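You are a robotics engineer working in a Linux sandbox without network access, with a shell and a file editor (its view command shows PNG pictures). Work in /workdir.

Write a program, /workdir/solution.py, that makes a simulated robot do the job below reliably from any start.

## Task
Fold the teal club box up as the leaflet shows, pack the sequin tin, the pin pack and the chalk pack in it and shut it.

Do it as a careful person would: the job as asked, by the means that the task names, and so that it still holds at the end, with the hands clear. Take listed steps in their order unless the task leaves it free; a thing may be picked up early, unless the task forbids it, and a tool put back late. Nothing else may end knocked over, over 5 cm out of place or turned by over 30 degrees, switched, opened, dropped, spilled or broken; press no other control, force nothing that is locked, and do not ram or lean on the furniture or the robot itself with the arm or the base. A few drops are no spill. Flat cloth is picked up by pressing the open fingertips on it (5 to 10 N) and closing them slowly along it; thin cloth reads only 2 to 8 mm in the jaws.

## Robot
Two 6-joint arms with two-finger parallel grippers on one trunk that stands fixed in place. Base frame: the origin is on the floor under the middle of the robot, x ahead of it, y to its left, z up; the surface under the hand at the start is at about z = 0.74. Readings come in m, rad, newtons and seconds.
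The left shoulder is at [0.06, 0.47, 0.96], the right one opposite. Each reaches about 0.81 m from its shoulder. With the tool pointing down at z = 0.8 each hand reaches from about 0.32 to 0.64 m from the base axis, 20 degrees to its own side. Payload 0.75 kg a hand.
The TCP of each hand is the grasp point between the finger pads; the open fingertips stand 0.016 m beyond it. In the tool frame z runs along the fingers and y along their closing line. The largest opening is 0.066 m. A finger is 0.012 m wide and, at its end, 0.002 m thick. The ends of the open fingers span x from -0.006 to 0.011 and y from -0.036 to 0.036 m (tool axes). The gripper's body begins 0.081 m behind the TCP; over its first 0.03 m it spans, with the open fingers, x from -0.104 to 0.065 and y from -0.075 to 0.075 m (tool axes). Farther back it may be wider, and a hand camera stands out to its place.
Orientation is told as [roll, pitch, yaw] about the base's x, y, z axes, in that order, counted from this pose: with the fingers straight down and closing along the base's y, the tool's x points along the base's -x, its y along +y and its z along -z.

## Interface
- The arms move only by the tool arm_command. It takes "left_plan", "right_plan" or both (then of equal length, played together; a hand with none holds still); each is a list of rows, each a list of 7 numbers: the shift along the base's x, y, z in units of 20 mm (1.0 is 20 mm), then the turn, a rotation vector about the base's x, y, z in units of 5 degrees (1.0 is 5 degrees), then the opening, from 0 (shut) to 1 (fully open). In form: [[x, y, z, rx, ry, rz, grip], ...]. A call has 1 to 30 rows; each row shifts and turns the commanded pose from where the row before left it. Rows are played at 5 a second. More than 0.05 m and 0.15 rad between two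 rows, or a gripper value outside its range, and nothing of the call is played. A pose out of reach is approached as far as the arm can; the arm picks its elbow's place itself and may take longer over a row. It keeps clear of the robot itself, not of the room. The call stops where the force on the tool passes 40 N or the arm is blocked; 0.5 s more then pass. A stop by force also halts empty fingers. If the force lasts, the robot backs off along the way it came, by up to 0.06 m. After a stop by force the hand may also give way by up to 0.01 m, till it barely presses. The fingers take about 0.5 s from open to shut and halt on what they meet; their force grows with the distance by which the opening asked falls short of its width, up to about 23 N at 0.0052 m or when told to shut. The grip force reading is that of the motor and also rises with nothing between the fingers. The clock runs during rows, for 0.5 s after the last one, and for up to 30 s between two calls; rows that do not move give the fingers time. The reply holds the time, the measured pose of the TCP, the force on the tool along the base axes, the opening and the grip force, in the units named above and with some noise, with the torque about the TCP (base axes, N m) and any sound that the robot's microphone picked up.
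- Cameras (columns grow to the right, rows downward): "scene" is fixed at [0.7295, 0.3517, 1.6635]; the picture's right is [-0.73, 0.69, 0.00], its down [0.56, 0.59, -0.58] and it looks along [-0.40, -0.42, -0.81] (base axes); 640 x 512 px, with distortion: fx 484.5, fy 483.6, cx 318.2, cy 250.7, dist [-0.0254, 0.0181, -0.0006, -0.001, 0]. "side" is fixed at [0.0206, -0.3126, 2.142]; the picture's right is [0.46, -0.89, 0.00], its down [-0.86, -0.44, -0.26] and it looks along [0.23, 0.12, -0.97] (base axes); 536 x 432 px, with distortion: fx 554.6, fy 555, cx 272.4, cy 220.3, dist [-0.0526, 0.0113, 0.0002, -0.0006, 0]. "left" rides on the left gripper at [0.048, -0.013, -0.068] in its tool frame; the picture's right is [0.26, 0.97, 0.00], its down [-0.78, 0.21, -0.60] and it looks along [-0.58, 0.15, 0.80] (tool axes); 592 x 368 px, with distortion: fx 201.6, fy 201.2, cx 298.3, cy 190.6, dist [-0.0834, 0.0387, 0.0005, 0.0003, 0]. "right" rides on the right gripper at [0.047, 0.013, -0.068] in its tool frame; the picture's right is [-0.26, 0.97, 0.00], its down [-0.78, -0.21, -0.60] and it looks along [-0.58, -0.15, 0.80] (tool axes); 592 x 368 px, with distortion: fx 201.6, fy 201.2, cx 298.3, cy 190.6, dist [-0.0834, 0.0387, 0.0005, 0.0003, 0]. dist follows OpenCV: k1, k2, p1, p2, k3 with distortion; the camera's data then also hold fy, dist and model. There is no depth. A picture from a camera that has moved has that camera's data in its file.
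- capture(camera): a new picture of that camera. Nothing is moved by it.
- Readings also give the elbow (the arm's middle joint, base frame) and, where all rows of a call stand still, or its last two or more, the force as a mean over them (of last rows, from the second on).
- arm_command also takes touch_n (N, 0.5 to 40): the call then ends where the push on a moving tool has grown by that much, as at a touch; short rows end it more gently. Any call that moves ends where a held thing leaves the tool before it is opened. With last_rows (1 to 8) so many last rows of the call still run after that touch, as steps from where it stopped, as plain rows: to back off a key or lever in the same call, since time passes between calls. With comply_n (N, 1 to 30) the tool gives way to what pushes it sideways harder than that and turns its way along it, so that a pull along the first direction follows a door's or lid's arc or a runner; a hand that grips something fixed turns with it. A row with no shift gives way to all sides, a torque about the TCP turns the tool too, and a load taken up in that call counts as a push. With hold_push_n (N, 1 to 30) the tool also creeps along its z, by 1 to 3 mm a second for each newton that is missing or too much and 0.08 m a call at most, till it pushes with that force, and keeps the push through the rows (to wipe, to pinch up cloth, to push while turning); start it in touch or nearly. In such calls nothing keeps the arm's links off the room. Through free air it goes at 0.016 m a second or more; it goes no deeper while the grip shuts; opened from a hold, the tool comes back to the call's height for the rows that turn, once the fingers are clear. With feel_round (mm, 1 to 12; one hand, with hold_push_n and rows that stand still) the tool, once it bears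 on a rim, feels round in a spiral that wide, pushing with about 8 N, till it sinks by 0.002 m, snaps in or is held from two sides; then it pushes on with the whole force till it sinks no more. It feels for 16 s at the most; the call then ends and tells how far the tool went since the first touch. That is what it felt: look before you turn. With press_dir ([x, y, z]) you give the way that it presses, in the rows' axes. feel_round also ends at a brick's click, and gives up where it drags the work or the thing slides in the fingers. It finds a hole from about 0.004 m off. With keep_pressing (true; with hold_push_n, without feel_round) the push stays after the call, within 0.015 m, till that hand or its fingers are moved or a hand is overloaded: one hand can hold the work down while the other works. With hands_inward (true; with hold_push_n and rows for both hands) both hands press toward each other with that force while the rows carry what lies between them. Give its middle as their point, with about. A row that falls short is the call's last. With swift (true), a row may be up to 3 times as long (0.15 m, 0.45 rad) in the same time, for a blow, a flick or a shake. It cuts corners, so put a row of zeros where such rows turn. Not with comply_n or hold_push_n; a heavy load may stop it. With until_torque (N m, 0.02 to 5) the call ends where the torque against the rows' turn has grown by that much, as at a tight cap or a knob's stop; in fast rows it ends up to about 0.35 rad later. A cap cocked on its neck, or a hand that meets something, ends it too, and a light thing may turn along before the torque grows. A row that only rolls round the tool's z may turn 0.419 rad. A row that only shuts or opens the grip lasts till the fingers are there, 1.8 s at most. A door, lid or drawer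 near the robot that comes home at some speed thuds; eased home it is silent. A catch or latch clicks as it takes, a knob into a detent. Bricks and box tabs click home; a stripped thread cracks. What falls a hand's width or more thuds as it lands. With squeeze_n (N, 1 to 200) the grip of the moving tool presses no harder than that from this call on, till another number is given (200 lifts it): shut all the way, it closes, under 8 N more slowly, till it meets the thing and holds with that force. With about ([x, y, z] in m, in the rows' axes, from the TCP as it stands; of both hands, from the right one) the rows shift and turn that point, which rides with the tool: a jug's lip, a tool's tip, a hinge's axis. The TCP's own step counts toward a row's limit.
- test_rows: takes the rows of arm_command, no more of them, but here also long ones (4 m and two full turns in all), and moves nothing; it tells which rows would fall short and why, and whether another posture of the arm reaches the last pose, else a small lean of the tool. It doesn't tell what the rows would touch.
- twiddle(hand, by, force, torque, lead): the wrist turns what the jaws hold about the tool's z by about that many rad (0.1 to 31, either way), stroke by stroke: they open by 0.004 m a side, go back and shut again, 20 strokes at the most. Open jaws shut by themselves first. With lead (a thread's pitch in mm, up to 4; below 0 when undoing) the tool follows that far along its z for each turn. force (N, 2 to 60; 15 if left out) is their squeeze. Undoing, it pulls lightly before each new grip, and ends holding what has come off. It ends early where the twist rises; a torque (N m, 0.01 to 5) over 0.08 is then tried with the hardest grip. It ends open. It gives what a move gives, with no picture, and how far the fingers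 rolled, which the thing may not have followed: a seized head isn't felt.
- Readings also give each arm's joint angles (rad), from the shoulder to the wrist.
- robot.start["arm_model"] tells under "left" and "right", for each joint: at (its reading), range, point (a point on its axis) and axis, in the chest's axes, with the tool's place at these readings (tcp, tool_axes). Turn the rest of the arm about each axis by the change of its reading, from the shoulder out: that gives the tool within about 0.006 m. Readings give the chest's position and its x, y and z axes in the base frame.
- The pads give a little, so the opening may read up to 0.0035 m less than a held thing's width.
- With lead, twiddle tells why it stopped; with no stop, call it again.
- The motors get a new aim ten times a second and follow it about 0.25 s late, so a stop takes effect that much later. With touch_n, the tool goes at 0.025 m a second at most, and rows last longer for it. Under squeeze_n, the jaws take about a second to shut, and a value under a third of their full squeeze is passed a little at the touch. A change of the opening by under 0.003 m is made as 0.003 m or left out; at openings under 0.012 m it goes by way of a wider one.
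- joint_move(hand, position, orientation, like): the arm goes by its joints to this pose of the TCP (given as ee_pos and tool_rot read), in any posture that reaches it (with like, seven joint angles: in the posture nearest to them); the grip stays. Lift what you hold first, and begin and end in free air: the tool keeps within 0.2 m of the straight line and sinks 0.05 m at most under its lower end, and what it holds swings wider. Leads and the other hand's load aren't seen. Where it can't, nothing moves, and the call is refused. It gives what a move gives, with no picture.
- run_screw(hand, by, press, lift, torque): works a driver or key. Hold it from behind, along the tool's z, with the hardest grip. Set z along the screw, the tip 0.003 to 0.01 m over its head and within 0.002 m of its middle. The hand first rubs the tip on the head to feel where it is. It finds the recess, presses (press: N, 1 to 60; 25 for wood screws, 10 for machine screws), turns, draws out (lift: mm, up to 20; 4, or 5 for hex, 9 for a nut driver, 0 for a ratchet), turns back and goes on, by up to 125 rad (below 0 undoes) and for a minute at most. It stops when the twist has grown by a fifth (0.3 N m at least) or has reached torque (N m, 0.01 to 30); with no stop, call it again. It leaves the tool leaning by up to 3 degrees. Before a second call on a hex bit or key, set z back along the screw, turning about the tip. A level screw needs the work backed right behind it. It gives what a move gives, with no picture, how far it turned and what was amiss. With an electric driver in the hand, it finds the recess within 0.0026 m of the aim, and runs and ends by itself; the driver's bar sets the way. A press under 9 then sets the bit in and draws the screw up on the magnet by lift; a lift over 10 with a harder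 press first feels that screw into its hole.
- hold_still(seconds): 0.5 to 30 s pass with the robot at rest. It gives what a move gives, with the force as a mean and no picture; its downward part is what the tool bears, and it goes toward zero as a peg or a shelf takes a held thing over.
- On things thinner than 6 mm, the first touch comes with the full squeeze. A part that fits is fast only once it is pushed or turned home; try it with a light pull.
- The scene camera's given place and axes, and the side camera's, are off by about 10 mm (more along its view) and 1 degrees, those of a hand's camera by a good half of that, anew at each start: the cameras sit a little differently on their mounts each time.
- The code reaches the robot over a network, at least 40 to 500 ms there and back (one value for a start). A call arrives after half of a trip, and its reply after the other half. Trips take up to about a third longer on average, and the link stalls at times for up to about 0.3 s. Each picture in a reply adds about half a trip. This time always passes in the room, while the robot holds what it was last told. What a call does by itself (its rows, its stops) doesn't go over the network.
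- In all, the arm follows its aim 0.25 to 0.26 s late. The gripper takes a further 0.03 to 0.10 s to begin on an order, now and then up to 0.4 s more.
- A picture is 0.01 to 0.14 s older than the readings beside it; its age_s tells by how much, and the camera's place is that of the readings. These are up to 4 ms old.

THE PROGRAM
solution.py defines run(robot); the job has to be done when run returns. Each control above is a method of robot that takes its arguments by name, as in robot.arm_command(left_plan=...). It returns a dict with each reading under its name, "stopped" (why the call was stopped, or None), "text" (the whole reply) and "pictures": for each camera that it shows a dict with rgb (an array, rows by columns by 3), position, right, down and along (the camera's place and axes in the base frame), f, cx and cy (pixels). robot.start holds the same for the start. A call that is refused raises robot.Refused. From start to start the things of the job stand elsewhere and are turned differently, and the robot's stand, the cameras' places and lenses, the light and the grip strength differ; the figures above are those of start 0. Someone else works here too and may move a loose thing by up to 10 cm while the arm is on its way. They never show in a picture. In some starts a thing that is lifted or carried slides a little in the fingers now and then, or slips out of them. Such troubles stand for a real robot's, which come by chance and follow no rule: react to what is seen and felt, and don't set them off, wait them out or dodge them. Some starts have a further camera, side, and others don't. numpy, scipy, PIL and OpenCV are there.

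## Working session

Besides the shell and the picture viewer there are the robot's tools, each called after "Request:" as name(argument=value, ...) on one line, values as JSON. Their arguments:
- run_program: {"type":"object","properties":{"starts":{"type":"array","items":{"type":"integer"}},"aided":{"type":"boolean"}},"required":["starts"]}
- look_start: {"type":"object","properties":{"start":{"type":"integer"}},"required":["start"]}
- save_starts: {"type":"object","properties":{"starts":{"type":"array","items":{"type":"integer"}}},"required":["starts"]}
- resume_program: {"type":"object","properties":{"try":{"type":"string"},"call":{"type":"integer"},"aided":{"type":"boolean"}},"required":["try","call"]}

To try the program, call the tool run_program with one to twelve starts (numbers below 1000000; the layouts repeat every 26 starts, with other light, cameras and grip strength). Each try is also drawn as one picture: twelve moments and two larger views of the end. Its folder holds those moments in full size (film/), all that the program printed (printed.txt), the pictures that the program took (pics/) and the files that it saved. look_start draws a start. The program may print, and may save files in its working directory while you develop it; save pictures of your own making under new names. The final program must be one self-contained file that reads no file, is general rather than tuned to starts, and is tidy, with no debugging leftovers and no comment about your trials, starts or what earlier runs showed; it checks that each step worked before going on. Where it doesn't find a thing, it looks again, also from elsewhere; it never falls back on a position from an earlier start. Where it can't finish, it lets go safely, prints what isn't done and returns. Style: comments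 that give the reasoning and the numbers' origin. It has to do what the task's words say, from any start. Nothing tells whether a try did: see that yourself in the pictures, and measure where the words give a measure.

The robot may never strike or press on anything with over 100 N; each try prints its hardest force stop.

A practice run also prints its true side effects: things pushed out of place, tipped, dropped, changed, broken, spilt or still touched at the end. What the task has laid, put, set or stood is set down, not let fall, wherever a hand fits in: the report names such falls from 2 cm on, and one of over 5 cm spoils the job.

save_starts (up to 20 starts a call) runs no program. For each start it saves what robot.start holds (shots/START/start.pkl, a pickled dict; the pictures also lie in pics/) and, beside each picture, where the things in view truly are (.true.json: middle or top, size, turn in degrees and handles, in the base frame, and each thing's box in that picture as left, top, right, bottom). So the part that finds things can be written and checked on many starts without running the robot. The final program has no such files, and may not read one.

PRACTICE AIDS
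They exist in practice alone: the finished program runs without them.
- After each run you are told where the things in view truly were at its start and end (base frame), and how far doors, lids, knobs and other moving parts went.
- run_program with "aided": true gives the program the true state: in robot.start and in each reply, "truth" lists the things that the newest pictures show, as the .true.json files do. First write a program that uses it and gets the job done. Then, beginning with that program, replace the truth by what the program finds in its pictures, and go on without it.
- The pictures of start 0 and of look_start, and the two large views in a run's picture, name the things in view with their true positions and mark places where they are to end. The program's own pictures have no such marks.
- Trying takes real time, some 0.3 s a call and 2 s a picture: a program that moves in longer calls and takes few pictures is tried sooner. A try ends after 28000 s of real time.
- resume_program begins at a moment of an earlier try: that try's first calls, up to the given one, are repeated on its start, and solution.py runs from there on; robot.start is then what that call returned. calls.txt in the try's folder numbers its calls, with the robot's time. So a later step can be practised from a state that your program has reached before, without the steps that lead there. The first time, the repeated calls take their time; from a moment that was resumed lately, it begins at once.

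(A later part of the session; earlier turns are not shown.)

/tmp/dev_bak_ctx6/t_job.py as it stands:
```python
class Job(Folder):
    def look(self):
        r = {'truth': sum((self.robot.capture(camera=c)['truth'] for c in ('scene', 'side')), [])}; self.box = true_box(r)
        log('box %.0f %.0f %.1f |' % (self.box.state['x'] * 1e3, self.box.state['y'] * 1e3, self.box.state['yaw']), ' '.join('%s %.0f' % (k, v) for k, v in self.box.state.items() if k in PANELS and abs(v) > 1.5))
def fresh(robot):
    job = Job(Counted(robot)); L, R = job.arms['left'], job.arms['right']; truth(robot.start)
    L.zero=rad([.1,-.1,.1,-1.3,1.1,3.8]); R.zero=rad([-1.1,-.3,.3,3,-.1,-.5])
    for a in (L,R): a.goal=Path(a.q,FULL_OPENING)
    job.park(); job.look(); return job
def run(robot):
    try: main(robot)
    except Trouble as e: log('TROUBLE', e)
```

```bash
cd /workdir/dev; cat e_plan.py f_hands.py g_move.py
```

```text
# ---------------------------------------------------------------- planning the moves

PLATE_FRONT, PLATE_TOP = .185, .835
UPPER_ARM_BALLS = np.arange(len(BALL_RADII)) >= len(BALL_RADII) - len(LINK_SHARES)


def plate_gap(balls):
    x, _, z = np.moveaxis(balls, -1, 0)
    return np.where(UPPER_ARM_BALLS, 1, np.hypot(np.maximum(x - PLATE_FRONT, 0), np.maximum(z - PLATE_TOP, 0))) - BALL_RADII


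def bench_gap(balls):
    """Each ball's distance from the table, which the fingers may touch, and from the robot's plate."""
    return np.minimum(np.where(FINGERS, 1, balls[..., 2] - TABLE - BALL_RADII), plate_gap(balls))


class Room:
    """The bounds of the work place: the leaflet's leaning stand ahead, a wall to the right, and other people's things to
    the far left. They are drawn tight, so they are waived over any spot where an item has been seen lying free."""

    def __init__(self):
        self.free_spots = []

    def distance(self, points):
        x, y, z = np.moveaxis(points, -1, 0)
        leaflet = np.maximum((.60 - x) * .87 + (z - TABLE) * .5, np.abs(y + .12) - .30)
        least = np.min([leaflet, y + .62, np.max([.54 - x, .41 - y, z - .95], axis=0)], axis=0)
        for spot in self.free_spots:
            least = np.maximum(least, .095 - norm(points[..., :2] - spot, axis=-1))
        return least


def box_gap(balls, box):
    """Each ball's distance from the box; for those well above it, their height over it will do."""
    gap = balls[..., 2] - box.top
    near = gap - BALL_RADII < .06
    gap[near] = box.distance(balls[near])
    return gap - BALL_RADII


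def thing_gap(balls, things):
    return np.min([np.ones(balls.shape[:-1])] + [thing.distance(balls) - BALL_RADII for thing in things], axis=0)


def arm_gap(postures, swept):
    """For each of an arm's postures, given as balls, the least distance from all that the other arm sweeps."""
    radii = np.resize(BALL_RADII, swept.size // 3)
    gaps = (cdist(postures.reshape(-1, 3), swept.reshape(-1, 3)) - radii).min(1)
    return (gaps.reshape(postures.shape[:-1]) - BALL_RADII).min(-1)


class Way:
    """Row by row: where a fingertip is, its push, the jaws' opening, how far the hand has turned (a rotation vector),
    and the box as it should then stand."""

    def __init__(self, box, point, opening=0., force=ZERO, turn=ZERO):
        self.columns = [box], [point], [opening], [force], [turn]
        self.boxes, self.points, self.openings, self.forces, self.turns = self.columns

    def to(self, point=None, force=None, opening=None, box=None, turn=None, step=.012, rows=1):
        """Goes on evenly to these values, in so many rows at least; what isn't given stays."""
        if point is not None:
            rows = max(rows, int(np.ceil(norm(point - self.points[-1]) / step)))
        for values, last in zip(self.columns[1:], (point, opening, force, turn)):
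            values.extend(np.linspace(values[-1], values[-1] if last is None else last, rows + 1)[1:])
        self.boxes.extend([box or self.boxes[-1]] * rows)
        return self

    def by(self, shift, **others):
        return self.to(self.points[-1] + shift, **others)

    def onward(self):
        """A new way that begins where this one ends."""
        return Way(*(values[-1] for values in self.columns))

    def pieces(self, rows):
        for first in range(0, len(self.points) - 1, rows):
            piece = self.onward()
            for part, values in zip(piece.columns, self.columns):
                part[:] = values[first:first + rows + 1]
            yield piece

    def samples(self):
        """The ends and a row for about every 25 mm or 15 degrees."""
        moves = norm(np.diff(self.points, axis=0), axis=1) / .025 + norm(np.diff(self.turns, axis=0), axis=1) / rad(15)
        rows = {*np.unique(np.r_[0, np.cumsum(moves)] // 1, return_index=True)[1], len(moves)}
        return [tuple(values[row] for values in self.columns) for row in sorted(rows)]


class Grip:
    """How a hand follows its ways: the tool's axes and which finger leads (see pad). The merit ranks the choices."""

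    def __init__(self, arm, axes, finger=0, bias=0.):
        self.arm, self.axes, self.finger, self.bias = arm, axes, finger, bias
        self.ways, self.swept, self.merit = [], None, bias

    def path(self, way, shift=ZERO):
        return self.arm.trace(np.array(way.points) + shift, spin(np.array(way.turns)) @ self.axes, np.array(way.openings),
                              np.array(way.forces), self.finger)

    def tip(self):
        return self.arm.tip(self.finger)


def pad_grips(arm, outward, tilt, leans=(0,)):
    """Grips whose outer finger has its pad toward -outward and is tilted to reach under; they may lean sideways."""
    upright = tool_axes(leaning(-outward, tilt), outward)
    return [Grip(arm, upright @ about(1, rad(lean)) * vec(finger, finger, 1), finger, -abs(lean) * .008)
            for lean in leans for finger in (1, -1)]


def wall_grips(arm, across, leans):
    """Grips that take an upright wall between the jaws, leaning along it."""
    return [Grip(arm, tool_axes(leaning(np.cross(across, UP), lean), across * way), 0, -abs(lean) * .008)
            for lean in leans for way in (1, -1)]


def tip_grips(arm, point, tilts):
    """Grips for the shut fingers' tip at any roll, leaning more or less away from the shoulder."""
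    away = deg(np.arctan2(*(point - arm.shoulder)[1::-1]))
    return [Grip(arm, tool_axes(leaning(level(away + turn), tilt), level(away + turn + 90)) @ about(2, rad(roll)), 0,
                 (tilts[0] - tilt) * .008)
            for tilt in tilts for turn in (range(-75, 76, 25) if tilt else [0]) for roll in range(0, 360, 45)]


def rated(grips, ways, things, bare=FINGERS, meanwhile=()):
    """Those grips of one arm that can follow the ways. Ample room adds 1 to the merit, the least allowed adds 0.
    The balls marked as bare may touch the box. At the ways' end the hand also keeps clear of the boxes in meanwhile."""
    arm, samples = grips[0].arm, [sample for way in ways for sample in way.samples()]
    axes, fingers = np.array([grip.axes for grip in grips]), np.array([grip.finger for grip in grips])
    postures = np.array([arm.postures(point, spin(turn) @ axes, opening, fingers) for _, point, opening, _, turn in samples])
    ease = np.minimum(joint_room(postures).min(0) / .25, 1)
    able, swept = np.flatnonzero(ease > 0), []
    if not able.size:
        return []
    ease, fingers = ease[able], fingers[able]
    for (box, _, opening, force, _), q in zip(samples, postures[:, able]):
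        balls = arm.balls(q, opening)
        gap = np.minimum(bench_gap(balls) - .004, np.where(bare, 1, box_gap(balls, box) - .002))
        ease = np.min([ease, gap.min(-1) / .02, thing_gap(balls, things).min(-1) / .01], axis=0)
        if norm(force) > 5:
            # The robot refuses an aim that meets its own body, even where the hand never gets that far.
            aim = q + arm.torques(q, force, pad(fingers, opening)) / STIFFNESS
            swept.append(arm.balls(aim, opening))
            ease = np.min([ease, joint_room(aim) / .2, plate_gap(swept[-1]).min(-1) / .012], axis=0)
        swept.append(balls)
    for box in meanwhile:
        ease = np.minimum(ease, np.where(bare, 1, box_gap(balls, box) - .002).min(-1) / .02)
    for index, room, balls in zip(able, ease, np.swapaxes(swept, 0, 1)):
        grips[index].ways, grips[index].swept, grips[index].merit = ways, balls, grips[index].bias + room
    return [grips[index] for index in able[ease > 0]]


def best(grips, what):
    if not grips:
        raise Trouble(f'no hand reaches {what}')
    return max(grips, key=lambda grip: grip.merit)


def crowding(gap):
    """The merit that two hands lose by coming closer to each other than 40 mm."""
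    return min(0, (gap - .04) / .02) if gap > .012 else -np.inf


def best_pair(workers, holders, fit=lambda worker, holder: 0):
    """The working and the holding grip that have most merit together and keep clear of each other."""
    most, found = -np.inf, None
    for worker in sorted(workers, key=lambda grip: -grip.merit):
        merits = [(worker.merit + holder.merit + fit(worker, holder), holder) for holder in holders
                  if holder.arm is not worker.arm]
        merits.sort(key=lambda entry: -entry[0])
        for first in range(0, len(merits), 50):
            batch = [(merit, holder) for merit, holder in merits[first:first + 50] if merit > most]
            if not batch:
                break
            gaps = arm_gap(np.array([holder.swept[-2:] for _, holder in batch]), worker.swept).min(-1)
            for (merit, holder), gap in zip(batch, gaps):
                if merit + crowding(gap) > most:
                    most, found = merit + crowding(gap), (worker, holder)
    log('pair', len(workers), len(holders), round(most, 2), *([found[0].arm.name, round(found[0].merit, 2), round(found[1].merit, 2), arm_gap(found[1].swept[-1], found[0].swept) * 1000] if found else []))
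    if not found:
        raise Trouble('the hands cannot both reach the box')
    return found


# ---------------------------------------------------------------- the hands at work

HOLD = 22           # N on the card: the table's friction then takes most of the other hand's push
SLIDE = 14          # N on the card for sliding it
TABLE_FRICTION = .44
TILTS = 15, 28, 40  # degrees; a fingertip that leans further skids when it presses


class Hands(Rig):
    """Both arms with what is known of the things on the table."""

    def __init__(self, robot):
        super().__init__(robot)
        self.box = None
        self.room, self.items = Room(), {}
        self.holds = {}     # for a hand that presses on the box: its grip

    def obstacles(self, but=None):
        return [self.room] + [item for name, item in self.items.items() if name != but and item.floor == TABLE]

    def clearance(self, arm, path):
        """Row by row, how far a path keeps from everything else."""
        balls, other = arm.balls(path.q, path.opening), self.other(arm)
        gaps = [bench_gap(balls), thing_gap(balls, self.obstacles()), balls[..., 2] - TABLE - BALL_RADII]
        if self.box:
            gaps.append(box_gap(balls, self.box))
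        gap = np.minimum(np.min(gaps, axis=(0, 2)), arm_gap(balls, other.balls(other.q, other.opening)) - .01)
        if arm.load is not None:
            points = arm.point(path.q[:, None], arm.load)
            for distance in [thing.distance(points) for thing in [self.box, *self.obstacles()]] + [points[..., 2] - TABLE]:
                gap = np.minimum(gap, distance.min(1))
        return gap

    def home(self, arm):
        """High and to the hand's own side, out of the other hand's and the cameras' way."""
        return arm.postures(vec(.33, -.40, .93) * arm.mirror, DOWN, 0)

    def route(self, arm, goal, opening):
        """The shortest of some ways round that keeps 25 mm from everything, or else as far as its two ends do."""
        def raised(q, rise, back):
            place, axes = arm.pose(q)
            return arm.solve(place + UP * rise + unit((arm.shoulder - place) * vec(1, 1, 0)) * back, axes)

        start, home = arm.goal.q[-1], self.home(arm)
        detours = [[[]] + [[via] for via in (raised(q, rise, back) for rise in (.04, .09, .15, .21) for back in (0, .06))
                           if joint_room(via) > -.1] for q in (start, goal)]
        routes = [[start, *out, *middle, *back, goal] for out in detours[0] for back in detours[1] for middle in ([], [home])]
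        paths = sorted((sum((swing(a, b, opening) for a, b in zip(r[1:], r[2:])), swing(r[0], r[1], opening))
                        for r in routes), key=len)
        wanted = min(.025, self.clearance(arm, Path([start, goal], opening)).min() - .002)
        gaps = []
        for path in paths:
            gaps.append(self.clearance(arm, path).min())
            if gaps[-1] >= wanted:
                return path
        log('tight route', arm.name, max(gaps) * 1e3, wanted * 1e3)
        if max(gaps) < min(.004, wanted):
            raise Trouble(f'the {arm.name} arm has no free way')
        return paths[np.argmax(gaps)]

    def go(self, arm, goal, opening):
        """Takes an arm through free air to a posture."""
        arm.trim = np.zeros(6)
        for _ in range(3):
            if self.play({arm: self.route(arm, goal, opening)}):
                return arm.learn_aim()
        raise Trouble(f'the {arm.name} arm was stopped on its way')

    def park(self, *arms):
        for arm in arms or self.arms.values():
            self.let_go(arm)
            if np.abs(arm.goal.q[-1] - self.home(arm)).max() > .01:
                self.go(arm, self.home(arm), arm.goal.opening[-1])

    def approach(self, grip):
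        """Brings the hand to the start of its first way; the other hand makes room if it has to."""
        first, other = grip.path(grip.ways[0])[:1], self.other(grip.arm)
        if other not in self.holds and arm_gap(other.balls(other.q, other.opening), grip.swept) < .05:
            self.park(other)
        self.go(grip.arm, first.q[0], first.opening[0])

    def follow(self, grip, way, shift=ZERO):
        """Follows a way and returns how far from its end the fingertip is left. A hand that presses down pushes back."""
        paths = {grip.arm: grip.path(way, shift)[1:]}
        for arm, hold in self.holds.items():
            if hold and arm is not grip.arm:
                forces = -UP * HOLD - np.array(way.forces[1:]) * vec(.5, .5, 0)
                paths[arm] = Path(np.repeat(arm.goal.q, len(forces), 0), 0., arm.torques(arm.goal.q, forces))
        if not self.play(paths):
            raise Trouble(f'the {grip.arm.name} hand was stopped')
        return grip.tip() - way.points[-1] - shift

    def holding_grips(self, spots, arms, meanwhile):
        """All grips with which a hand can press on one of the spots (panel, x, y) of the box that lie flat."""
        found = []
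        for arm, spot in product(arms, spots):
            point = self.box.at(*spot) + UP * CARD / 2
            if point[2] < TABLE + .008:
                point[2] = TABLE + CARD
                way = Way(self.box, point + UP * .07).to(point + UP * .004, step=.015).to(point).to(force=-UP * HOLD, rows=3)
                found += rated(tip_grips(arm, point, TILTS), [way], self.obstacles(), TIPS, meanwhile)
        return found

    def let_go(self, *arms):
        for arm in arms or self.arms.values():
            grip = self.holds.pop(arm, None)
            if grip:
                self.play({arm: grip.path(Way(self.box, arm.tip()).by(UP * .002).by(UP * .066, step=.02))})

    def withdraw(self):
        """After a step has broken off, each hand that is near something opens a little and backs out along its fingers."""
        self.holds.clear()
        for arm in self.arms.values():
            arm.load, here = None, Path(arm.q, arm.opening)
            if self.clearance(arm, here)[0] < .02:
                opening = min(arm.opening + .012 * (arm.opening > .002), FULL_OPENING)
                self.jaws(arm, opening)
                place, axes = arm.pose(arm.q)
                out = place + steps(0, .07, .01)[:, None] * unit(UP * .5 - axes[:, 2])
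                self.play({arm: Path(arm.solve(out, np.broadcast_to(axes, (len(out), 3, 3))), opening)})


# ---------------------------------------------------------------- moving the box

# Both hands reach well only into a small patch between them, so the box is moved for each stage of the work. These are
# its poses (x, y, yaw) with the lid to the robot's left; with the lid to its right they are mirrored.
STAGES = {'sides': (.408, -.06, -12), 'front': (.40, -.065, 1), 'lid': (.418, -.135, 6), 'shut': (.40, -.005, 3)}


class Mover(Watcher):
    stage, setbacks = None, 0

    @property
    def lid_left(self):
        return self.box.axes[1, 1] > 0

    @property
    def lid_hand(self):
        return self.arms['left' if self.lid_left else 'right']

    @property
    def front_hand(self):
        return self.other(self.lid_hand)

    def stage_pose(self, stage):
        x, y, yaw = STAGES[stage]
        return vec(x, y, yaw) if self.lid_left else vec(x, -y, 180 - yaw)

    def until(self, done, step, expected, failure, tries=4):
        """Does a step and looks, again if need be, till it is done. The step should leave the expected crease angles."""
        self.setbacks = 0
        for _ in range(tries):
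            if done():
                return
            try:
                step()
            except Trouble as trouble:
                log('SETBACK', trouble)
                self.setbacks += 1
                self.withdraw()
            self.look(expected)
        if not done():
            raise Trouble(failure)

    def bring(self, pose, slack=1):
        """Moves the box to within 10 mm and 3.5 degrees of a pose, or so many times that."""
        for _ in range(7):
            change = self.box.change_to(pose)
            if norm(change[:2]) < .01 * slack and abs(change[2]) < 3.5 * slack:
                return
            walls = [wall for wall in ('right side', 'left side') if self.box.state[wall] > 60]
            for share in 1, .5, .25:
                boxes = self.underway(self.box.pose + change * share)
                grips = self.wall_pinch(boxes, walls) if walls else self.pressing_pair(boxes)
                if grips:
                    break
            else:
                raise Trouble('the hands cannot reach the box to move it')
            self.move_box(grips)
            self.box, slack = boxes[-1], slack * 1.15
            self.look()

    def underway(self, pose):
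        """The box at every 8 mm or 2.5 degrees of its way to a pose."""
        change = self.box.change_to(pose)
        return [self.box.changed(dict(zip(POSE, self.box.pose + change * share)))
                for share in steps(0, 1, 1 / max(norm(change[:2]) / .008, abs(change[2]) / 2.5, 4))]

    def wall_pinch(self, boxes, walls):
        """The best grip with which one hand takes a side wall between its jaws and moves the box by it."""
        grips = []
        for wall, y in product(walls, (-35, 0, 35)):
            points = [box.at(wall, PANELS[wall][2][0] * 110, y) for box in boxes]
            down = Way(self.box, points[0] + UP * .07, .03).to(points[0])
            along = down.onward().to(opening=0., rows=4)
            for box, point in zip(boxes[1:], points[1:]):
                along.to(point, box=box, turn=turn_between(self.box.axes, box.axes))
            up = along.onward().to(rows=2).to(opening=.03, rows=3).by(UP * .07, step=.02)
            for arm in self.arms.values():
                grips += rated(wall_grips(arm, self.box.axes[:, 0], range(-40, 41, 10)), [down, along, up], self.obstacles())
        return sorted(grips, key=lambda grip: grip.merit)[-1:]

    def pressing_pair(self, boxes):
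        """The best grips with which both hands press on the flat blank and slide it: a fingertip grips the card better
        than the table does. Spots nearer than 0.34 m are shunned, where the blank may stick out over the table's edge."""
        choices = []
        for arm, rows in (self.front_hand, (-110, -50, 10)), (self.lid_hand, (160, 210, 260)):
            choices.append([])
            for x, y in product((-55, 0, 55), rows):
                points = [box.at('base', x, y, 1.5) for box in boxes]
                down = Way(self.box, points[0] + UP * .07).to(points[0] + UP * .004, step=.015)
                along = down.onward().by(-UP * .004).to(force=-UP * SLIDE, rows=3)
                for box, point, last in zip(boxes[1:], points[1:], points):
                    along.to(point, (unit(point - last) * TABLE_FRICTION - UP) * SLIDE, box=box)
                up = along.to(rows=2).onward().by(UP * .002, force=ZERO).by(UP * .06, step=.02)
                grips = tip_grips(arm, points[len(points) // 2], TILTS)
                grips = rated(grips, [down, along, up], self.obstacles(), TIPS)
                for grip in sorted(grips, key=lambda grip: grip.merit)[-3:]:
                    grip.merit -= 20 * max(.34 - np.min(points, 0)[0], 0) + abs(x) * .002
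                    choices[-1].append(grip)
        most, found = -np.inf, None
        for pair in sorted(product(*choices), key=lambda pair: -pair[0].merit - pair[1].merit):
            merit = pair[0].merit + pair[1].merit
            if merit > most and (merit := merit + crowding(arm_gap(pair[0].swept, pair[1].swept).min())) > most:
                most, found = merit, pair
        log('slide', *map(len, choices), most)
        return found

    def move_box(self, grips):
        self.let_go()
        if len(grips) == 1:
            self.park(self.other(grips[0].arm))
        for grip in grips:
            self.approach(grip)
        self.confirm(grips[-1].arm)
        for part in range(3):
            if not self.play({grip.arm: grip.path(grip.ways[part])[1:] for grip in grips}):
                raise Trouble('a hand was stopped while it moved the box')
            [say(self, 'move', grip) for grip in grips if part == 1]

    def hold(self, grip):
        if self.holds.get(grip.arm) is not grip:
            self.let_go(grip.arm)
            self.approach(grip)
            self.confirm(grip.arm)
            self.follow(grip, grip.ways[0])
            self.holds[grip.arm] = grip
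            say(self, 'hold', grip.arm)

    def pair_up(self, workers, spots, fit=lambda worker, holder: 0):
        """Picks one of the working grips, sets the other hand on one of the spots to hold the box, brings the working
        hand to its start, and returns the two grips."""
        meanwhile = workers and [box for way in workers[0].ways for box, *_ in way.samples()]
        worker, holder = best_pair(workers, self.holding_grips(spots, {self.other(grip.arm) for grip in workers}, meanwhile[::2]), fit)
        self.let_go(worker.arm)
        self.hold(holder)
        return worker, holder
```

```bash
cd /workdir/dev; cat g_fold.py j_job.py x_dbg.py t_job.py data.py
```

```text
# ---------------------------------------------------------------- folding

CREASE_TORQUE = 1.3     # N m that it takes to turn a crease, for each metre of its length


def crease_force(box, crease, point):
    """The push square to the card with which a fingertip at that point keeps a crease turning."""
    parent, spot, away, _ = PANELS[crease]
    length = np.ptp(OUTLINES[crease] @ away[::-1])
    lever = np.cross(np.cross(box.away(crease), box.inward(crease)), point - box.at(parent, *spot))
    return lever * CREASE_TORQUE * length / (lever @ lever)


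def prying_ways(box, crease, edge, top, push, held=None):
    """A flat panel leaves no gap for a finger. So the fingertip pushes against its cut edge and lifts it by friction.
    The push goes toward the place where the blank is held, or the blank would turn about that."""
    foot, out = box.at(*edge, -1.5), box.away(crease)
    aside = ZERO if held is None else ((held - foot) / ((foot - held) @ out) + out) * vec(1, 1, 0)
    down = Way(box, foot + out * .008 + UP * .06, FULL_OPENING).by(-UP * .055)
    touch = down.onward().by(-UP * .005, force=-UP * 4, rows=2).to(foot, -out * 4 - UP * 4, step=.003)
    for forward, downward, rows in (7, 4, 2), (7, 11, 3), (push, 11, 2), (push, 4, 3):
        touch.to(force=(aside - out) * forward - UP * downward, rows=rows)
    lift = touch.onward()
    for angle in steps(0, top, top / 14):
        bent = box.changed({crease: angle})
        point = bent.at(*edge, -1.5)
        lift.to(point, crease_force(bent, crease, point) * min(1, .6 + angle / 10) + (aside - bent.away(crease)) * push, box=bent)
    lift.to(rows=3)
    off = lift.onward().by(bent.away(crease) * .008, force=ZERO, rows=3)
    return [down, touch, lift, off.to(foot + out * .008 + UP * (point - foot)[2])]


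def sweeping_way(box, crease, edge, top, tilt):
    """The pad goes under a raised edge and carries it round; past upright the fingertip presses on the card's face."""
    rest, out = box.state[crease], box.changed({crease: 0}).away(crease)
    rim, down = box.at(*edge, -1.5), leaning(-out, tilt)
    under = min(rim[2] - TABLE - MM, .014)
    way = Way(box, rim + out * .01 + UP * .015, FULL_OPENING).to(rim + out * .008 + down * under, step=.008)
    way.to(rim + down * under, step=.003)
    for angle in steps(rest, top, 4.5):
        bent = box.changed({crease: angle})
        rim = bent.at(*edge, -1.5)
        point = rim + (down if angle < 90 - tilt else -bent.away(crease)) * np.interp(angle, [50, 80], [under, .014])
        turning = crease_force(bent, crease, rim if angle < 90 - tilt else point)
        way.to(point, turning - bent.away(crease) * norm(turning) * np.interp(angle, [20, 60], [1.5, 0]), box=bent)
    return way


def easing_way(way, rest, crease, away=UP * .04):
    """Back along a sweep till the crease is at rest, so that the panel doesn't snap back, and then up."""
    back = way.onward()
    for box, point in list(zip(way.boxes, way.points))[::-3]:
        if box.state[crease] > rest - 25:
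            back.to(point, ZERO, box=box, step=.02)
    return back.by(away, step=.02)


def ear_ways(box, ear, top, grip=None):
    """A fingertip goes round an ear's upright crease and back. It pushes low down and far out, and sinks all the while:
    higher up, or rising, it would turn the side wall instead. The way stands back by as much as the grip's finger
    sticks out toward the ear."""
    _, (x, y), _, _ = PANELS[ear]
    rest = box.state[ear]

    def tip(angle, height):
        bent = box.changed({ear: angle})
        point = bent.at(ear, np.sign(x) * 95, y + np.sign(y) * np.interp(angle, [30, 90], [42, 37]), -1.5)
        if grip:
            point = point - bent.inward(ear) * (FINGER_CORNERS * vec(1, grip.finger, 1) @ grip.axes.T @ bent.inward(ear)).max()
        return vec(*point[:2], TABLE + height)

    way = Way(box, tip(rest - 30, .09), .04).by(-UP * .04, step=.015).to(tip(rest - 15, .016))
    for angle in steps(rest - 8, top, 8):
        point, bent = tip(angle, np.interp(angle, [70, top], [.016, .012])), box.changed({ear: angle})
        way.to(point, crease_force(bent, ear, point) * (angle > rest), box=box.changed({ear: max(angle, rest)}))
    back = way.onward()
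    for angle in steps(top, 50, 20)[1:]:
        back.to(tip(angle, np.interp(angle, [80, top], [.007, .012])), ZERO, box=box.changed({ear: max(angle, 80)}), step=.02)
    return [way, back.by(UP * .08, step=.02)]


def rolled(box, angle):
    """The box with its front wall upright and the inner wall turned over it by that angle, on its two creases."""
    top = min(angle * .6, 90)
    return box.changed({'front': 89, 'top': top, 'inner': angle - top})


def rolling_way(box, x):
    """The leading fingertip turns the inner wall over and down while the other one comes down outside the front wall.
    The jaws then close on the two."""
    def tip(bent):
        return bent.at('inner', x, -165, -1.5)

    forward, rest = -box.changed({'front': 0}).away('front'), box.state['top'] + box.state['inner']
    way = Way(box, tip(box) - forward * .035 + UP * .05, .05).by(-UP * .05)
    for angle in steps(box.state['front'] - 8, 88, 5):
        bent = box.changed({'front': angle})
        way.to(tip(bent), crease_force(bent, 'front', tip(bent)) * (angle > box.state['front']), box=bent)
    outside = rolled(box, 0).at('front', x, -110, -1.5)
    for angle in steps(rest, 148, 7):
        bent = rolled(box, angle)
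        gap = (tip(bent) - outside) @ forward
        way.to(tip(bent), crease_force(bent, 'inner', tip(bent)) * (UP if angle > 90 else .85) - bent.away('inner') * np.interp(angle, [30, 60, 100], [0, 2.5, 0]),
               np.interp(angle, [100, 135], [.05, gap + .008]), bent)
    return way.to(vec(*way.points[-1][:2], TABLE + .009), ZERO, step=.004)


def raising_way(box, x):
    """The pad wedges under the lid's far end, where the flap leans out, and carries it up; the hand tilts over with it.
    The two creases share the turn, but the back wall's has the longer lever and takes most of it."""
    out, way = box.axes[:, 1], None
    for angle in steps(box.state['back'], 92, 3):
        bent = box.changed({'back': angle, 'lid': max(box.state['lid'], min(angle * .6, 8 + angle * .1))})
        tilt, rim = np.interp(angle, [10, 80], [35, 50]), bent.at('lid', x, 284, -1.5)
        steep = angle + bent.state['lid'] > 90 - tilt
        point = rim + (-bent.away('lid') if steep else leaning(-out, tilt)) * np.clip((rim[2] - TABLE - .01) * .6, 0, .026)
        force = crease_force(bent, 'back', point if steep else rim) - bent.away('lid') * np.interp(angle, [8, 24], [6, 0])
        if not way:
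            way = Way(box, point + out * .05 + UP * .05, FULL_OPENING).to(point + out * (.012 + .5 * (rim - point)[2]) + UP * .003)
            way.to(point, -out * 6 * (angle < 8), step=.004).to(rows=3)
        way.to(point, force, box=bent, turn=-box.axes[:, 0] * rad(tilt - 35))
    return way


class Folder(Mover):

    def fold(self, stage, least, step, expected, failure):
        """Repeats a step, with the box at that stage's pose, till the creases stay at their least angles."""
        def brought_step():
            self.bring(self.stage_pose(stage) + self.nudge, 1 if self.setbacks or stage != self.stage else 2.5)
            self.stage = stage
            step()
        self.nudge = vec(0, 0, 0)
        self.until(lambda: all(self.box.state[crease] >= angle for crease, angle in least.items()), brought_step, expected, failure, 5)

    def stroke(self, crease, edges, spots, top, pried=None, press=0):
        """Strokes a panel up to the top angle by one of the edges, with the other hand on one of the spots."""
        box, tilt, pried = self.box, 8, pried or crease
        out, workers, edge_of = box.changed({crease: 0}).away(crease), [], {}
        flat = box.at(*edges[0], -1.5)[2] < box.changed({pried: 0, crease: 0}).at(*edges[0], -1.5)[2] + .005
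        for edge in edges:
            sweep = sweeping_way(box.changed({pried: 14}) if flat else box, crease, edge, top, tilt)
            ways = prying_ways(box, pried, edge, 40, 12) * int(flat) + [sweep, easing_way(sweep, top * .6, crease)]
            for arm in self.arms.values():
                workers += rated(pad_grips(arm, out, tilt), ways, self.obstacles())
            edge_of |= {grip: edge for grip in workers if grip.ways is ways}

        def fit(worker, holder):
            # A push that is out of line with the hold needs friction that is then missing for the lift.
            line = worker.ways[0].points[0] - holder.ways[0].points[-1]
            return -(np.cross(line, out)[2] / (line @ out) / .3) ** 2
        worker, holder = self.pair_up(workers, spots, fit)
        sweep, ease = worker.ways[-2:]
        self.approach(worker)
        shift = self.pry(worker, prying_ways(box, pried, edge_of[worker], 40, 12, holder.ways[0].points[-1]), out) if flat else ZERO
        self.follow(worker, sweep.to(force=sweep.forces[-1] + unit(sweep.forces[-1]) * press, rows=3), shift)
        # A crease sets better for being held.
        self.take(self.robot.hold_still(seconds=4))
        say(self, 'dwell', worker, [crease])
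        self.follow(worker, ease, shift)
        self.box = box.changed({crease: .62 * (top - 10)})

    def pry(self, grip, ways, out):
        """Pries an edge up and returns how far from its expected place the fingertip found it."""
        down, touch, lift, off = ways
        self.follow(grip, down)
        miss = self.follow(grip, touch)
        say(self, 'touch', grip)
        if miss[2] < -.003:
            # No table here, so its edge may be what the fingertip met. For another try the card shall stick out over it.
            miss[2], self.nudge, self.stage = 0, self.nudge * .5 - vec(.016, 0, 0), None
        shift = out * (miss @ out) + UP * miss[2]
        if norm(shift) > .015 or self.follow(grip, lift, shift) @ out < -.012:
            raise Trouble('the fingertip slipped over the edge')
        say(self, 'lift', grip)
        self.follow(grip, off, shift)
        return shift

    def fold_side(self, side):
        wall, sign = side + ' side', 1 if side == 'right' else -1
        edges = [(wall, 134.5 * sign, y) for y in (-55, -28, 0, 28, 55)]
        spots = [('base', x * sign, y) for x in (-45, -10) for y in (-50, -25, 0, 25, 50)]
        self.fold('sides', {wall: 81}, lambda: self.stroke(wall, edges, spots, 154, press=8),
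                  {wall: 88, side + ' front ear': 0, side + ' back ear': 0}, f'the {wall} does not stay up')

    def square_side(self, side):
        """Pushes a side wall in till its ears stop it. Friction in the crease leaves it wherever other work has pushed
        it out to, up to some 15 degrees."""
        wall, sign, workers = side + ' side', 1 if side == 'right' else -1, []
        out = self.box.axes[:, 0] * sign
        for y in (-45, 0, 45):
            first, last = (self.box.changed({wall: angle}).at(wall, sign * 124, y, -1.5) for angle in (self.box.state[wall] - 15, 93))
            push = Way(self.box, first + UP * .05, .03).by(-UP * .05).to(last, -out * 4, step=.004).to(rows=2)
            back = push.onward().to(first, ZERO, step=.004).by(UP * .05, step=.02)
            for arm in self.arms.values():
                workers += rated(pad_grips(arm, out, 8, range(-40, 41, 10)), [push, back], self.obstacles())
        worker, _ = self.pair_up(workers, [('base', x, y) for x in (-35, 0, 35) for y in (-30, 10, 50)])
        self.approach(worker)
        for way in worker.ways:
            self.follow(worker, way)
            say(self, 'square', worker, [wall])

    def push_ear(self, ear, top):
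        box, workers = self.box, []
        ways = ear_ways(box, ear, top)
        across, along = (unit(box.changed({ear: angle}).inward(ear) * vec(1, 1, 0)) for angle in (0, 90))
        for arm in self.arms.values():
            grips = [Grip(arm, tool_axes(leaning(across, 13) + along * np.tan(rad(lean)), -(across + along * .4) * finger),
                          finger, -abs(lean - 32) * .012) for lean in (0, 10, 20, 32, 40, 46) for finger in (1, -1)]
            workers += rated(grips, ways, self.obstacles())
        spots = [('base', x, y) for x in (-35, 0, 35) for y in (-45, 0, 45)] + [('back', 0, 105), ('front', 0, -105)]
        worker, _ = self.pair_up(workers, spots, lambda _, grip: -(norm(grip.ways[0].points[-1] - ways[0].points[-1]) / .25) ** 2)
        worker.ways = ear_ways(box, ear, top, worker)
        self.approach(worker)
        self.follow(worker, worker.ways[0])
        self.take(self.robot.hold_still(seconds=2))
        say(self, 'ear', worker, [ear, PANELS[ear][0]])
        self.follow(worker, worker.ways[1])
        self.box = box.changed({ear: .62 * (top - 10)})

    def fold_ear(self, ear):
        """A back ear that sprang outward would push the back wall open. A front ear is better left a little outward: the
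        front wall will carry it in, and the inner wall has to come down inside it."""
        top, rest, least = (160, 93, 86) if 'back' in ear else (144, 80, 68)
        self.fold('front', {ear: least}, lambda: self.push_ear(ear, top), {ear: rest}, f'the {ear} does not stay in')

    def roll_over(self):
        """Turns the inner wall down over the front ears, pinches the double wall and pushes it down, and presses on its
        top till the tabs click into their slots."""
        box, way = self.box, rolling_way(self.box, 0)
        workers = rated(pad_grips(self.front_hand, box.axes[:, 1], 0), [way], self.obstacles())
        worker, _ = self.pair_up(workers, [('base', x, y) for x in (-25, 0, 25) for y in (30, 55)])
        self.approach(worker)
        self.follow(worker, way)
        self.jaws(worker.arm, 0)
        self.jaws(worker.arm, 0)
        say(self, 'pinched %.1f' % (worker.arm.opening * 1e3), worker, ['front', 'top', 'inner'])
        self.follow(worker, Way(box, worker.tip()).to(force=-UP * 25, rows=5).to(rows=5).to(force=ZERO, rows=2))
        self.jaws(worker.arm, .024)
        presser, strip = Grip(worker.arm, worker.axes), box.at('base', 0, -77.5, 51)
        press = Way(box, presser.tip(), .024).by(UP * .05, step=.02).to(strip + UP * .006, opening=0., rows=2).to(strip, rows=2)
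        self.follow(presser, press.to(force=-UP * 18, rows=5).to(rows=2).by(UP * .002, force=ZERO, rows=2).by(UP * .04))
        say(self, 'pressed', worker, ['front', 'top', 'inner'])
        self.box = rolled(box, 180)

    def fold_front(self):
        def lock():
            # With the sides leaning out, the ears slip inside the inner wall and jam it.
            low = [side for side in ('right', 'left') if self.box.state[side + ' side'] < 87]
            for side in low:
                self.square_side(side)
            if low:
                self.look()
            self.roll_over()
        spots = [('base', x, y) for x in (-25, 0, 25) for y in (30, 55)]
        self.fold('front', {'front': 30}, lambda: self.stroke('front', [('inner', 0, -182.5)], spots, 100, 'top'),
                  {'front': 51, 'top': 9, 'inner': 0}, 'the front wall does not stay up')
        self.fold('front', {'front': 82, 'top': 60, 'inner': 70}, lock, {'front': 89, 'top': 82, 'inner': 98},
                  'the front wall is not locked')

    def fold_wing(self, side):
        wing, sign = side + ' wing', 1 if side == 'right' else -1
        edges = [(wing, 121 * sign, y) for y in (190, 210, 230, 250)]
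        spots = [('lid', x * sign, y) for x in (-45, -10, 15) for y in (165, 190, 215, 240)]
        self.fold('lid', {wing: 80}, lambda: self.stroke(wing, edges, spots, 146), {wing: 87}, f'the {wing} does not stay up')

    def fold_flap(self):
        """The lid has no catch. The flap is creased only so far that it will press on the front wall from inside and
        hold the lid shut by friction."""
        edges = [('flap', x, 322) for x in (-40, -20, 0, 20, 40)]
        spots = [('lid', x, y) for x in (-60, -40, -20, 0, 20, 40, 60) for y in (165, 185)]
        self.fold('lid', {'flap': 48}, lambda: self.stroke('flap', edges, spots, 112), {'flap': 64}, 'the flap does not stay up')

    def lift_lid(self):
        out, workers = self.box.axes[:, 1], []
        for x in (-12, 0, 12):
            sweep = raising_way(self.box, x)
            workers += rated(pad_grips(self.lid_hand, out, 35), [sweep, easing_way(sweep, 50, 'back', out * .06)], self.obstacles())
        worker, _ = self.pair_up(workers, [('base', x, y) for x in (-45, -25, 0, 25, 45) for y in (-40, -20, 0)])
        sweep, ease = worker.ways
        self.approach(worker)
        self.follow(worker, sweep)
        self.take(self.robot.hold_still(seconds=4))
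        say(self, 'back', worker, ['back', 'lid'])
        self.follow(worker, ease)
        self.box = self.box.changed({'back': 33, 'lid': 18})

    def fold_back(self):
        self.fold('lid', {'back': 24}, self.lift_lid, {'back': 33, 'lid': 18}, 'the back wall does not stay up')


# ---------------------------------------------------------------- the job

class Job(Shutter):

    def fold_box(self):
        """The leaflet's steps. The wings and the flap are creased before the back wall is raised, since only a lid that
        lies on the table can be held while they are."""
        sides = ('right', 'left') if self.lid_left else ('left', 'right')
        for side in sides:
            self.fold_side(side)
        mark(self, 'sides')
        for end, side in product(('back', 'front'), sides):
            self.fold_ear(f'{side} {end} ear')
        mark(self, 'ears')
        self.fold_front()
        mark(self, 'front')
        for side in sides:
            self.fold_ear(f'{side} back ear')
        self.fold_flap()
        for side in sides:
            self.fold_wing(side)
        mark(self, 'wings')
        self.fold_back()
        mark(self, 'back')
import builtins, pickle, time, os, sys
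_f = open('out.txt', 'w')
np.set_printoptions(precision=1, suppress=True, linewidth=220)
def log(*a, **k): builtins.print(*[round(float(x), 2) if isinstance(x, float) else x for x in a], **k, file=_f, flush=True)
def odd(r): return [l[:200] for l in r['text'].split('\n') if not l.startswith(('stops so', 'left_', 'right_', 'chest', 'time', 'left joints', 'right joints'))] or ''
NAMES = {n: n for n in PANELS if n != 'base'} | {'front': 'front wall', 'top': 'wall top', 'inner': 'inner wall', 'back': 'back wall', 'flap': 'lid flap', 'left wing': 'left lid wing', 'right wing': 'right lid wing'}
TRUTH = {}
def truth(r):
    TRUTH.update({t['name'].replace('teal club box ', ''): t for t in r.get('truth') or []}); return TRUTH
def true_box(r):
    T = truth(r)
    if 'teal club box' not in T: return None
    b = T['teal club box']; now = {t['name'].replace('teal club box ', '') for t in r.get('truth') or []}
    st = {n: T[m]['now'] for n, m in NAMES.items() if m in T} | {'x': b['centre'][0], 'y': b['centre'][1], 'yaw': b['yaw']}
    use = [n for n in NAMES if NAMES[n] in now and PANELS[n][0] == 'base']
    if use:
        def res(x):
            B = Box(st | dict(zip(('x', 'y', 'yaw'), x)))
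            return np.concatenate([(B.at(n, *PANELS[n][1]) - T[NAMES[n]]['pivot'])[:2] for n in use] + [x[:2] - b['centre'][:2], [(x[2] - b['yaw']) * .001]])
        st |= dict(zip(('x', 'y', 'yaw'), least_squares(res, [st['x'], st['y'], st['yaw']], x_scale=[.001, .001, 1]).x))
    return Box(st)
def say(rig, tag, arm, names=(), last=[None]):
    finger = getattr(arm, 'finger', 0); arm = getattr(arm, 'arm', arm)
    T = truth(rig.reply); B = true_box(rig.reply) or rig.box; g = arm.goal; tip = pad(finger, g.opening[-1]); loc = lambda p: (p - B.middle) @ B.axes * 1000 + [0, 0, 1.5]
    c = lambda v: ' '.join('%.1f' % x for x in v); now = vec(B.state['x'] * 1000, B.state['y'] * 1000, B.state['yaw'], T.get('teal club box', {}).get('tilt', 0))
    moved = last[0] is None or np.abs(now - last[0]).max() > 1.4
    if moved: last[0] = now
    log(tag, '%.0fs' % rig.reply['time_s'], arm.name[0], 'tip', c(loc(arm.tip(finger))), '| miss', c(loc(arm.point(arm.q, pad(finger, arm.opening))) - loc(arm.point(g.q[-1], tip))), '| F', ' '.join('%.0f' % x for x in arm.force @ B.axes), '|', c([B.state[n] for n in names]), *(['| box', c(now)] if moved else []), *odd(rig.reply))
class Counted:
    def __init__(self, robot, n=0): self._r, self.n, self.start, self.Refused = robot, n, robot.start, robot.Refused
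    def __getattr__(self, k):
        f = getattr(self._r, k)
        def call(**a): self.n += 1; return f(**a)
        return call
class _P(pickle.Pickler):
    def persistent_id(self, o):
        if isinstance(o, type) and globals().get(o.__name__) is o and o.__module__ == __name__: return o.__name__
        if isinstance(o, Counted): return 'robot'
class _U(pickle.Unpickler):
    def persistent_load(self, k): return self.robot if k == 'robot' else globals()[k]
def mark(job, name):
    reply, job.reply = job.reply, None
    with open(name + '.ckpt', 'wb') as f: _P(f).dump((job.robot.n, TRUTH, job))
    job.reply = reply; log('=== mark', name, 'call', job.robot.n, '%.0fs' % reply['time_s'])
def restore(robot, run, name):
    u = _U(open('/workdir/runs/%s/%s.ckpt' % (run, name), 'rb')); u.robot = Counted(robot); u.robot.n, T, job = u.load(); TRUTH.update(T); job.take(robot.start); return job
SHOWN = []
def keep(job, reply, camera):
    truth(reply); SHOWN.extend(reply.get('truth') or []); p = dict(reply['pictures'][camera]); p['rgb'] = cv2.imencode('.png', p['rgb'])[1]
    with open('views.pkl', 'ab') as f: pickle.dump(dict(kind='view', camera=camera, n=getattr(job.robot, 'n', 0), t=job.reply['time_s'], picture=p, truth=reply.get('truth'), arms={n: dict(vars(a)) | {'goal': None} for n, a in job.arms.items()}, box=job.box and job.box.state, items={n: (i.pose, i.floor) for n, i in job.items.items()}), f)
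def seen_box(job, things, expected):
    T={t['name'].replace('teal club box ',''):t for t in things}; st=job.box.state|(expected or {})|{n:T[m]['now'] for n,m in NAMES.items() if m in T}
    for n,m in NAMES.items():
        if m not in T: TRUTH.pop(m,None)
    B=true_box({'truth':things}); return Box(st|{k:B.state[k] for k in POSE})
def tell(tag,box): log(tag,'%.0f %.0f %.1f |'%(box.state['x']*1e3,box.state['y']*1e3,box.state['yaw']),' '.join('%s %.0f'%(''.join(w[0] for w in k.split()) if ' ' in k else k,v) for k,v in box.state.items() if k in PANELS and abs(v)>1.5))
def note(**k):
    with open('views.pkl','ab') as f: pickle.dump(k,f)
class Aided(Job):
    def things(self): return sum((self.robot.capture(camera=c)['truth'] for c in ('scene','side') if c in self.robot.start['pictures']),[])
    def look(self, expected={}, arms=None):
        if expected is None: return
        before=self.box; SHOWN.clear(); self.box_views(arms); self.box=seen_box(self,SHOWN+self.things(),expected); tell('box %.0fs'%self.reply['time_s'],self.box)
        note(kind='look',before=before.state,expected=expected,true=self.box.state)
    def confirm(self, arm):
        SHOWN.clear(); self.view(arm.name); B=true_box({'truth':SHOWN}); note(kind='confirm',before=self.box.state,true=B and B.state)
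        if B and (norm((B.pose-self.box.pose)[:2])>.006 or abs(self.box.change_to(B.pose)[2])>3): raise Trouble('the box has been moved')
    def item_of(self,name,things):
        for t in things:
            if t['name']==name:
                self.items[name]=Item(name,(*t['centre'][:2],t['yaw']),TABLE if t['foot_top_z'][0]<TABLE+.0015 else t['foot_top_z'][0]); log('item',name,t['centre'],t['yaw'],t['tilt'],t['foot_top_z']); return self.items[name]
        self.items.pop(name,None)
    def sight(self, arm, item):
        SHOWN.clear(); self.view(arm.name); note(kind='sight',name=item.name,pose=item.pose,floor=item.floor); return self.item_of(item.name,SHOWN)
    def search(self, name):
        if not hasattr(self,'high'):
            SHOWN.clear(); self.high=1
            for a in self.arms.values(): self.view_from(a,a.postures(vec(.40,-.36,1.03)*a.mirror,DOWN,0))
            note(kind='search')
        item=self.item_of(name,self.things()+SHOWN)
        if not item: raise Trouble('not found '+name)
        return item
    def bare(self, spots, item): return spots[:,1]<.365
def whole(job, first=0):
    parts=[lambda:(job.survey(),[log(a.name,deg(a.zero),a.mount[:3]*1e3,deg(a.mount[3:])) for a in job.arms.values()],tell('found',job.box),job.look(),mark(job,'surveyed')),
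           lambda:(job.clear_table(),mark(job,'cleared')),job.fold_box,lambda:[(job.pack(n),mark(job,n.split()[0])) for n in SIZES],job.shut]
    for part in parts[first:]: part()
    job.park(); job.take(job.robot.hold_still(seconds=10)); job.look(); log('DONE cpu',time.process_time(),'wall',time.time()-T0)
T0=time.time()
def run(robot):
    try: main(robot)
    except Trouble as e: log('TROUBLE', e)
    except Exception:
        import traceback; log(traceback.format_exc())
exec(open('/workdir/dev/off.py').read())
def records(run):
    out=[]
    with open('/workdir/runs/%s/views.pkl'%run,'rb') as f:
        while True:
            try: out.append(pickle.load(f))
            except EOFError: return out
def arms_of(r):
    A={}
    for n,d in r['arms'].items(): A[n]=Arm.__new__(Arm); vars(A[n]).update(d)
    return A
def view_of(r,A=None):
    A=A or arms_of(r); p=dict(r['picture']); p['rgb']=cv2.imdecode(p['rgb'],1); v=View(p,A.values(),A.get(r['camera'])); v.raw=p['rgb']; return v
def draw(v,box=None,items=(),scale=1,color=(255,0,0)):
    im=cv2.resize(v.raw,None,fx=scale,fy=scale,interpolation=cv2.INTER_CUBIC)
    if box:
        for p in Edges(v,box).pixels: cv2.circle(im,tuple(np.int32(((p+.5)*scale-.5)*16)),12,color,-1,cv2.LINE_AA,4)
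    for it in items:
        for p in v.pixels(it.corners()): cv2.circle(im,tuple(np.int32(((p+.5)*scale-.5)*16)),16,(0,0,255),-1,cv2.LINE_AA,4)
    return im
def sheet(tiles,cols,name='/tmp/m.jpg'):
    tiles=list(tiles)+[tiles[0]*0]*(-len(tiles)%cols); cv2.imwrite(name,np.vstack([np.hstack(tiles[i:i+cols]) for i in range(0,len(tiles),cols)])[...,::-1],[1,90])
def events(run,kinds):
    R=records(run)
    for i,r in enumerate(R):
        if r['kind'] in kinds: yield r,[x for x in R[i-(2 if r['kind'] in('look','search') else 1):i]]
```

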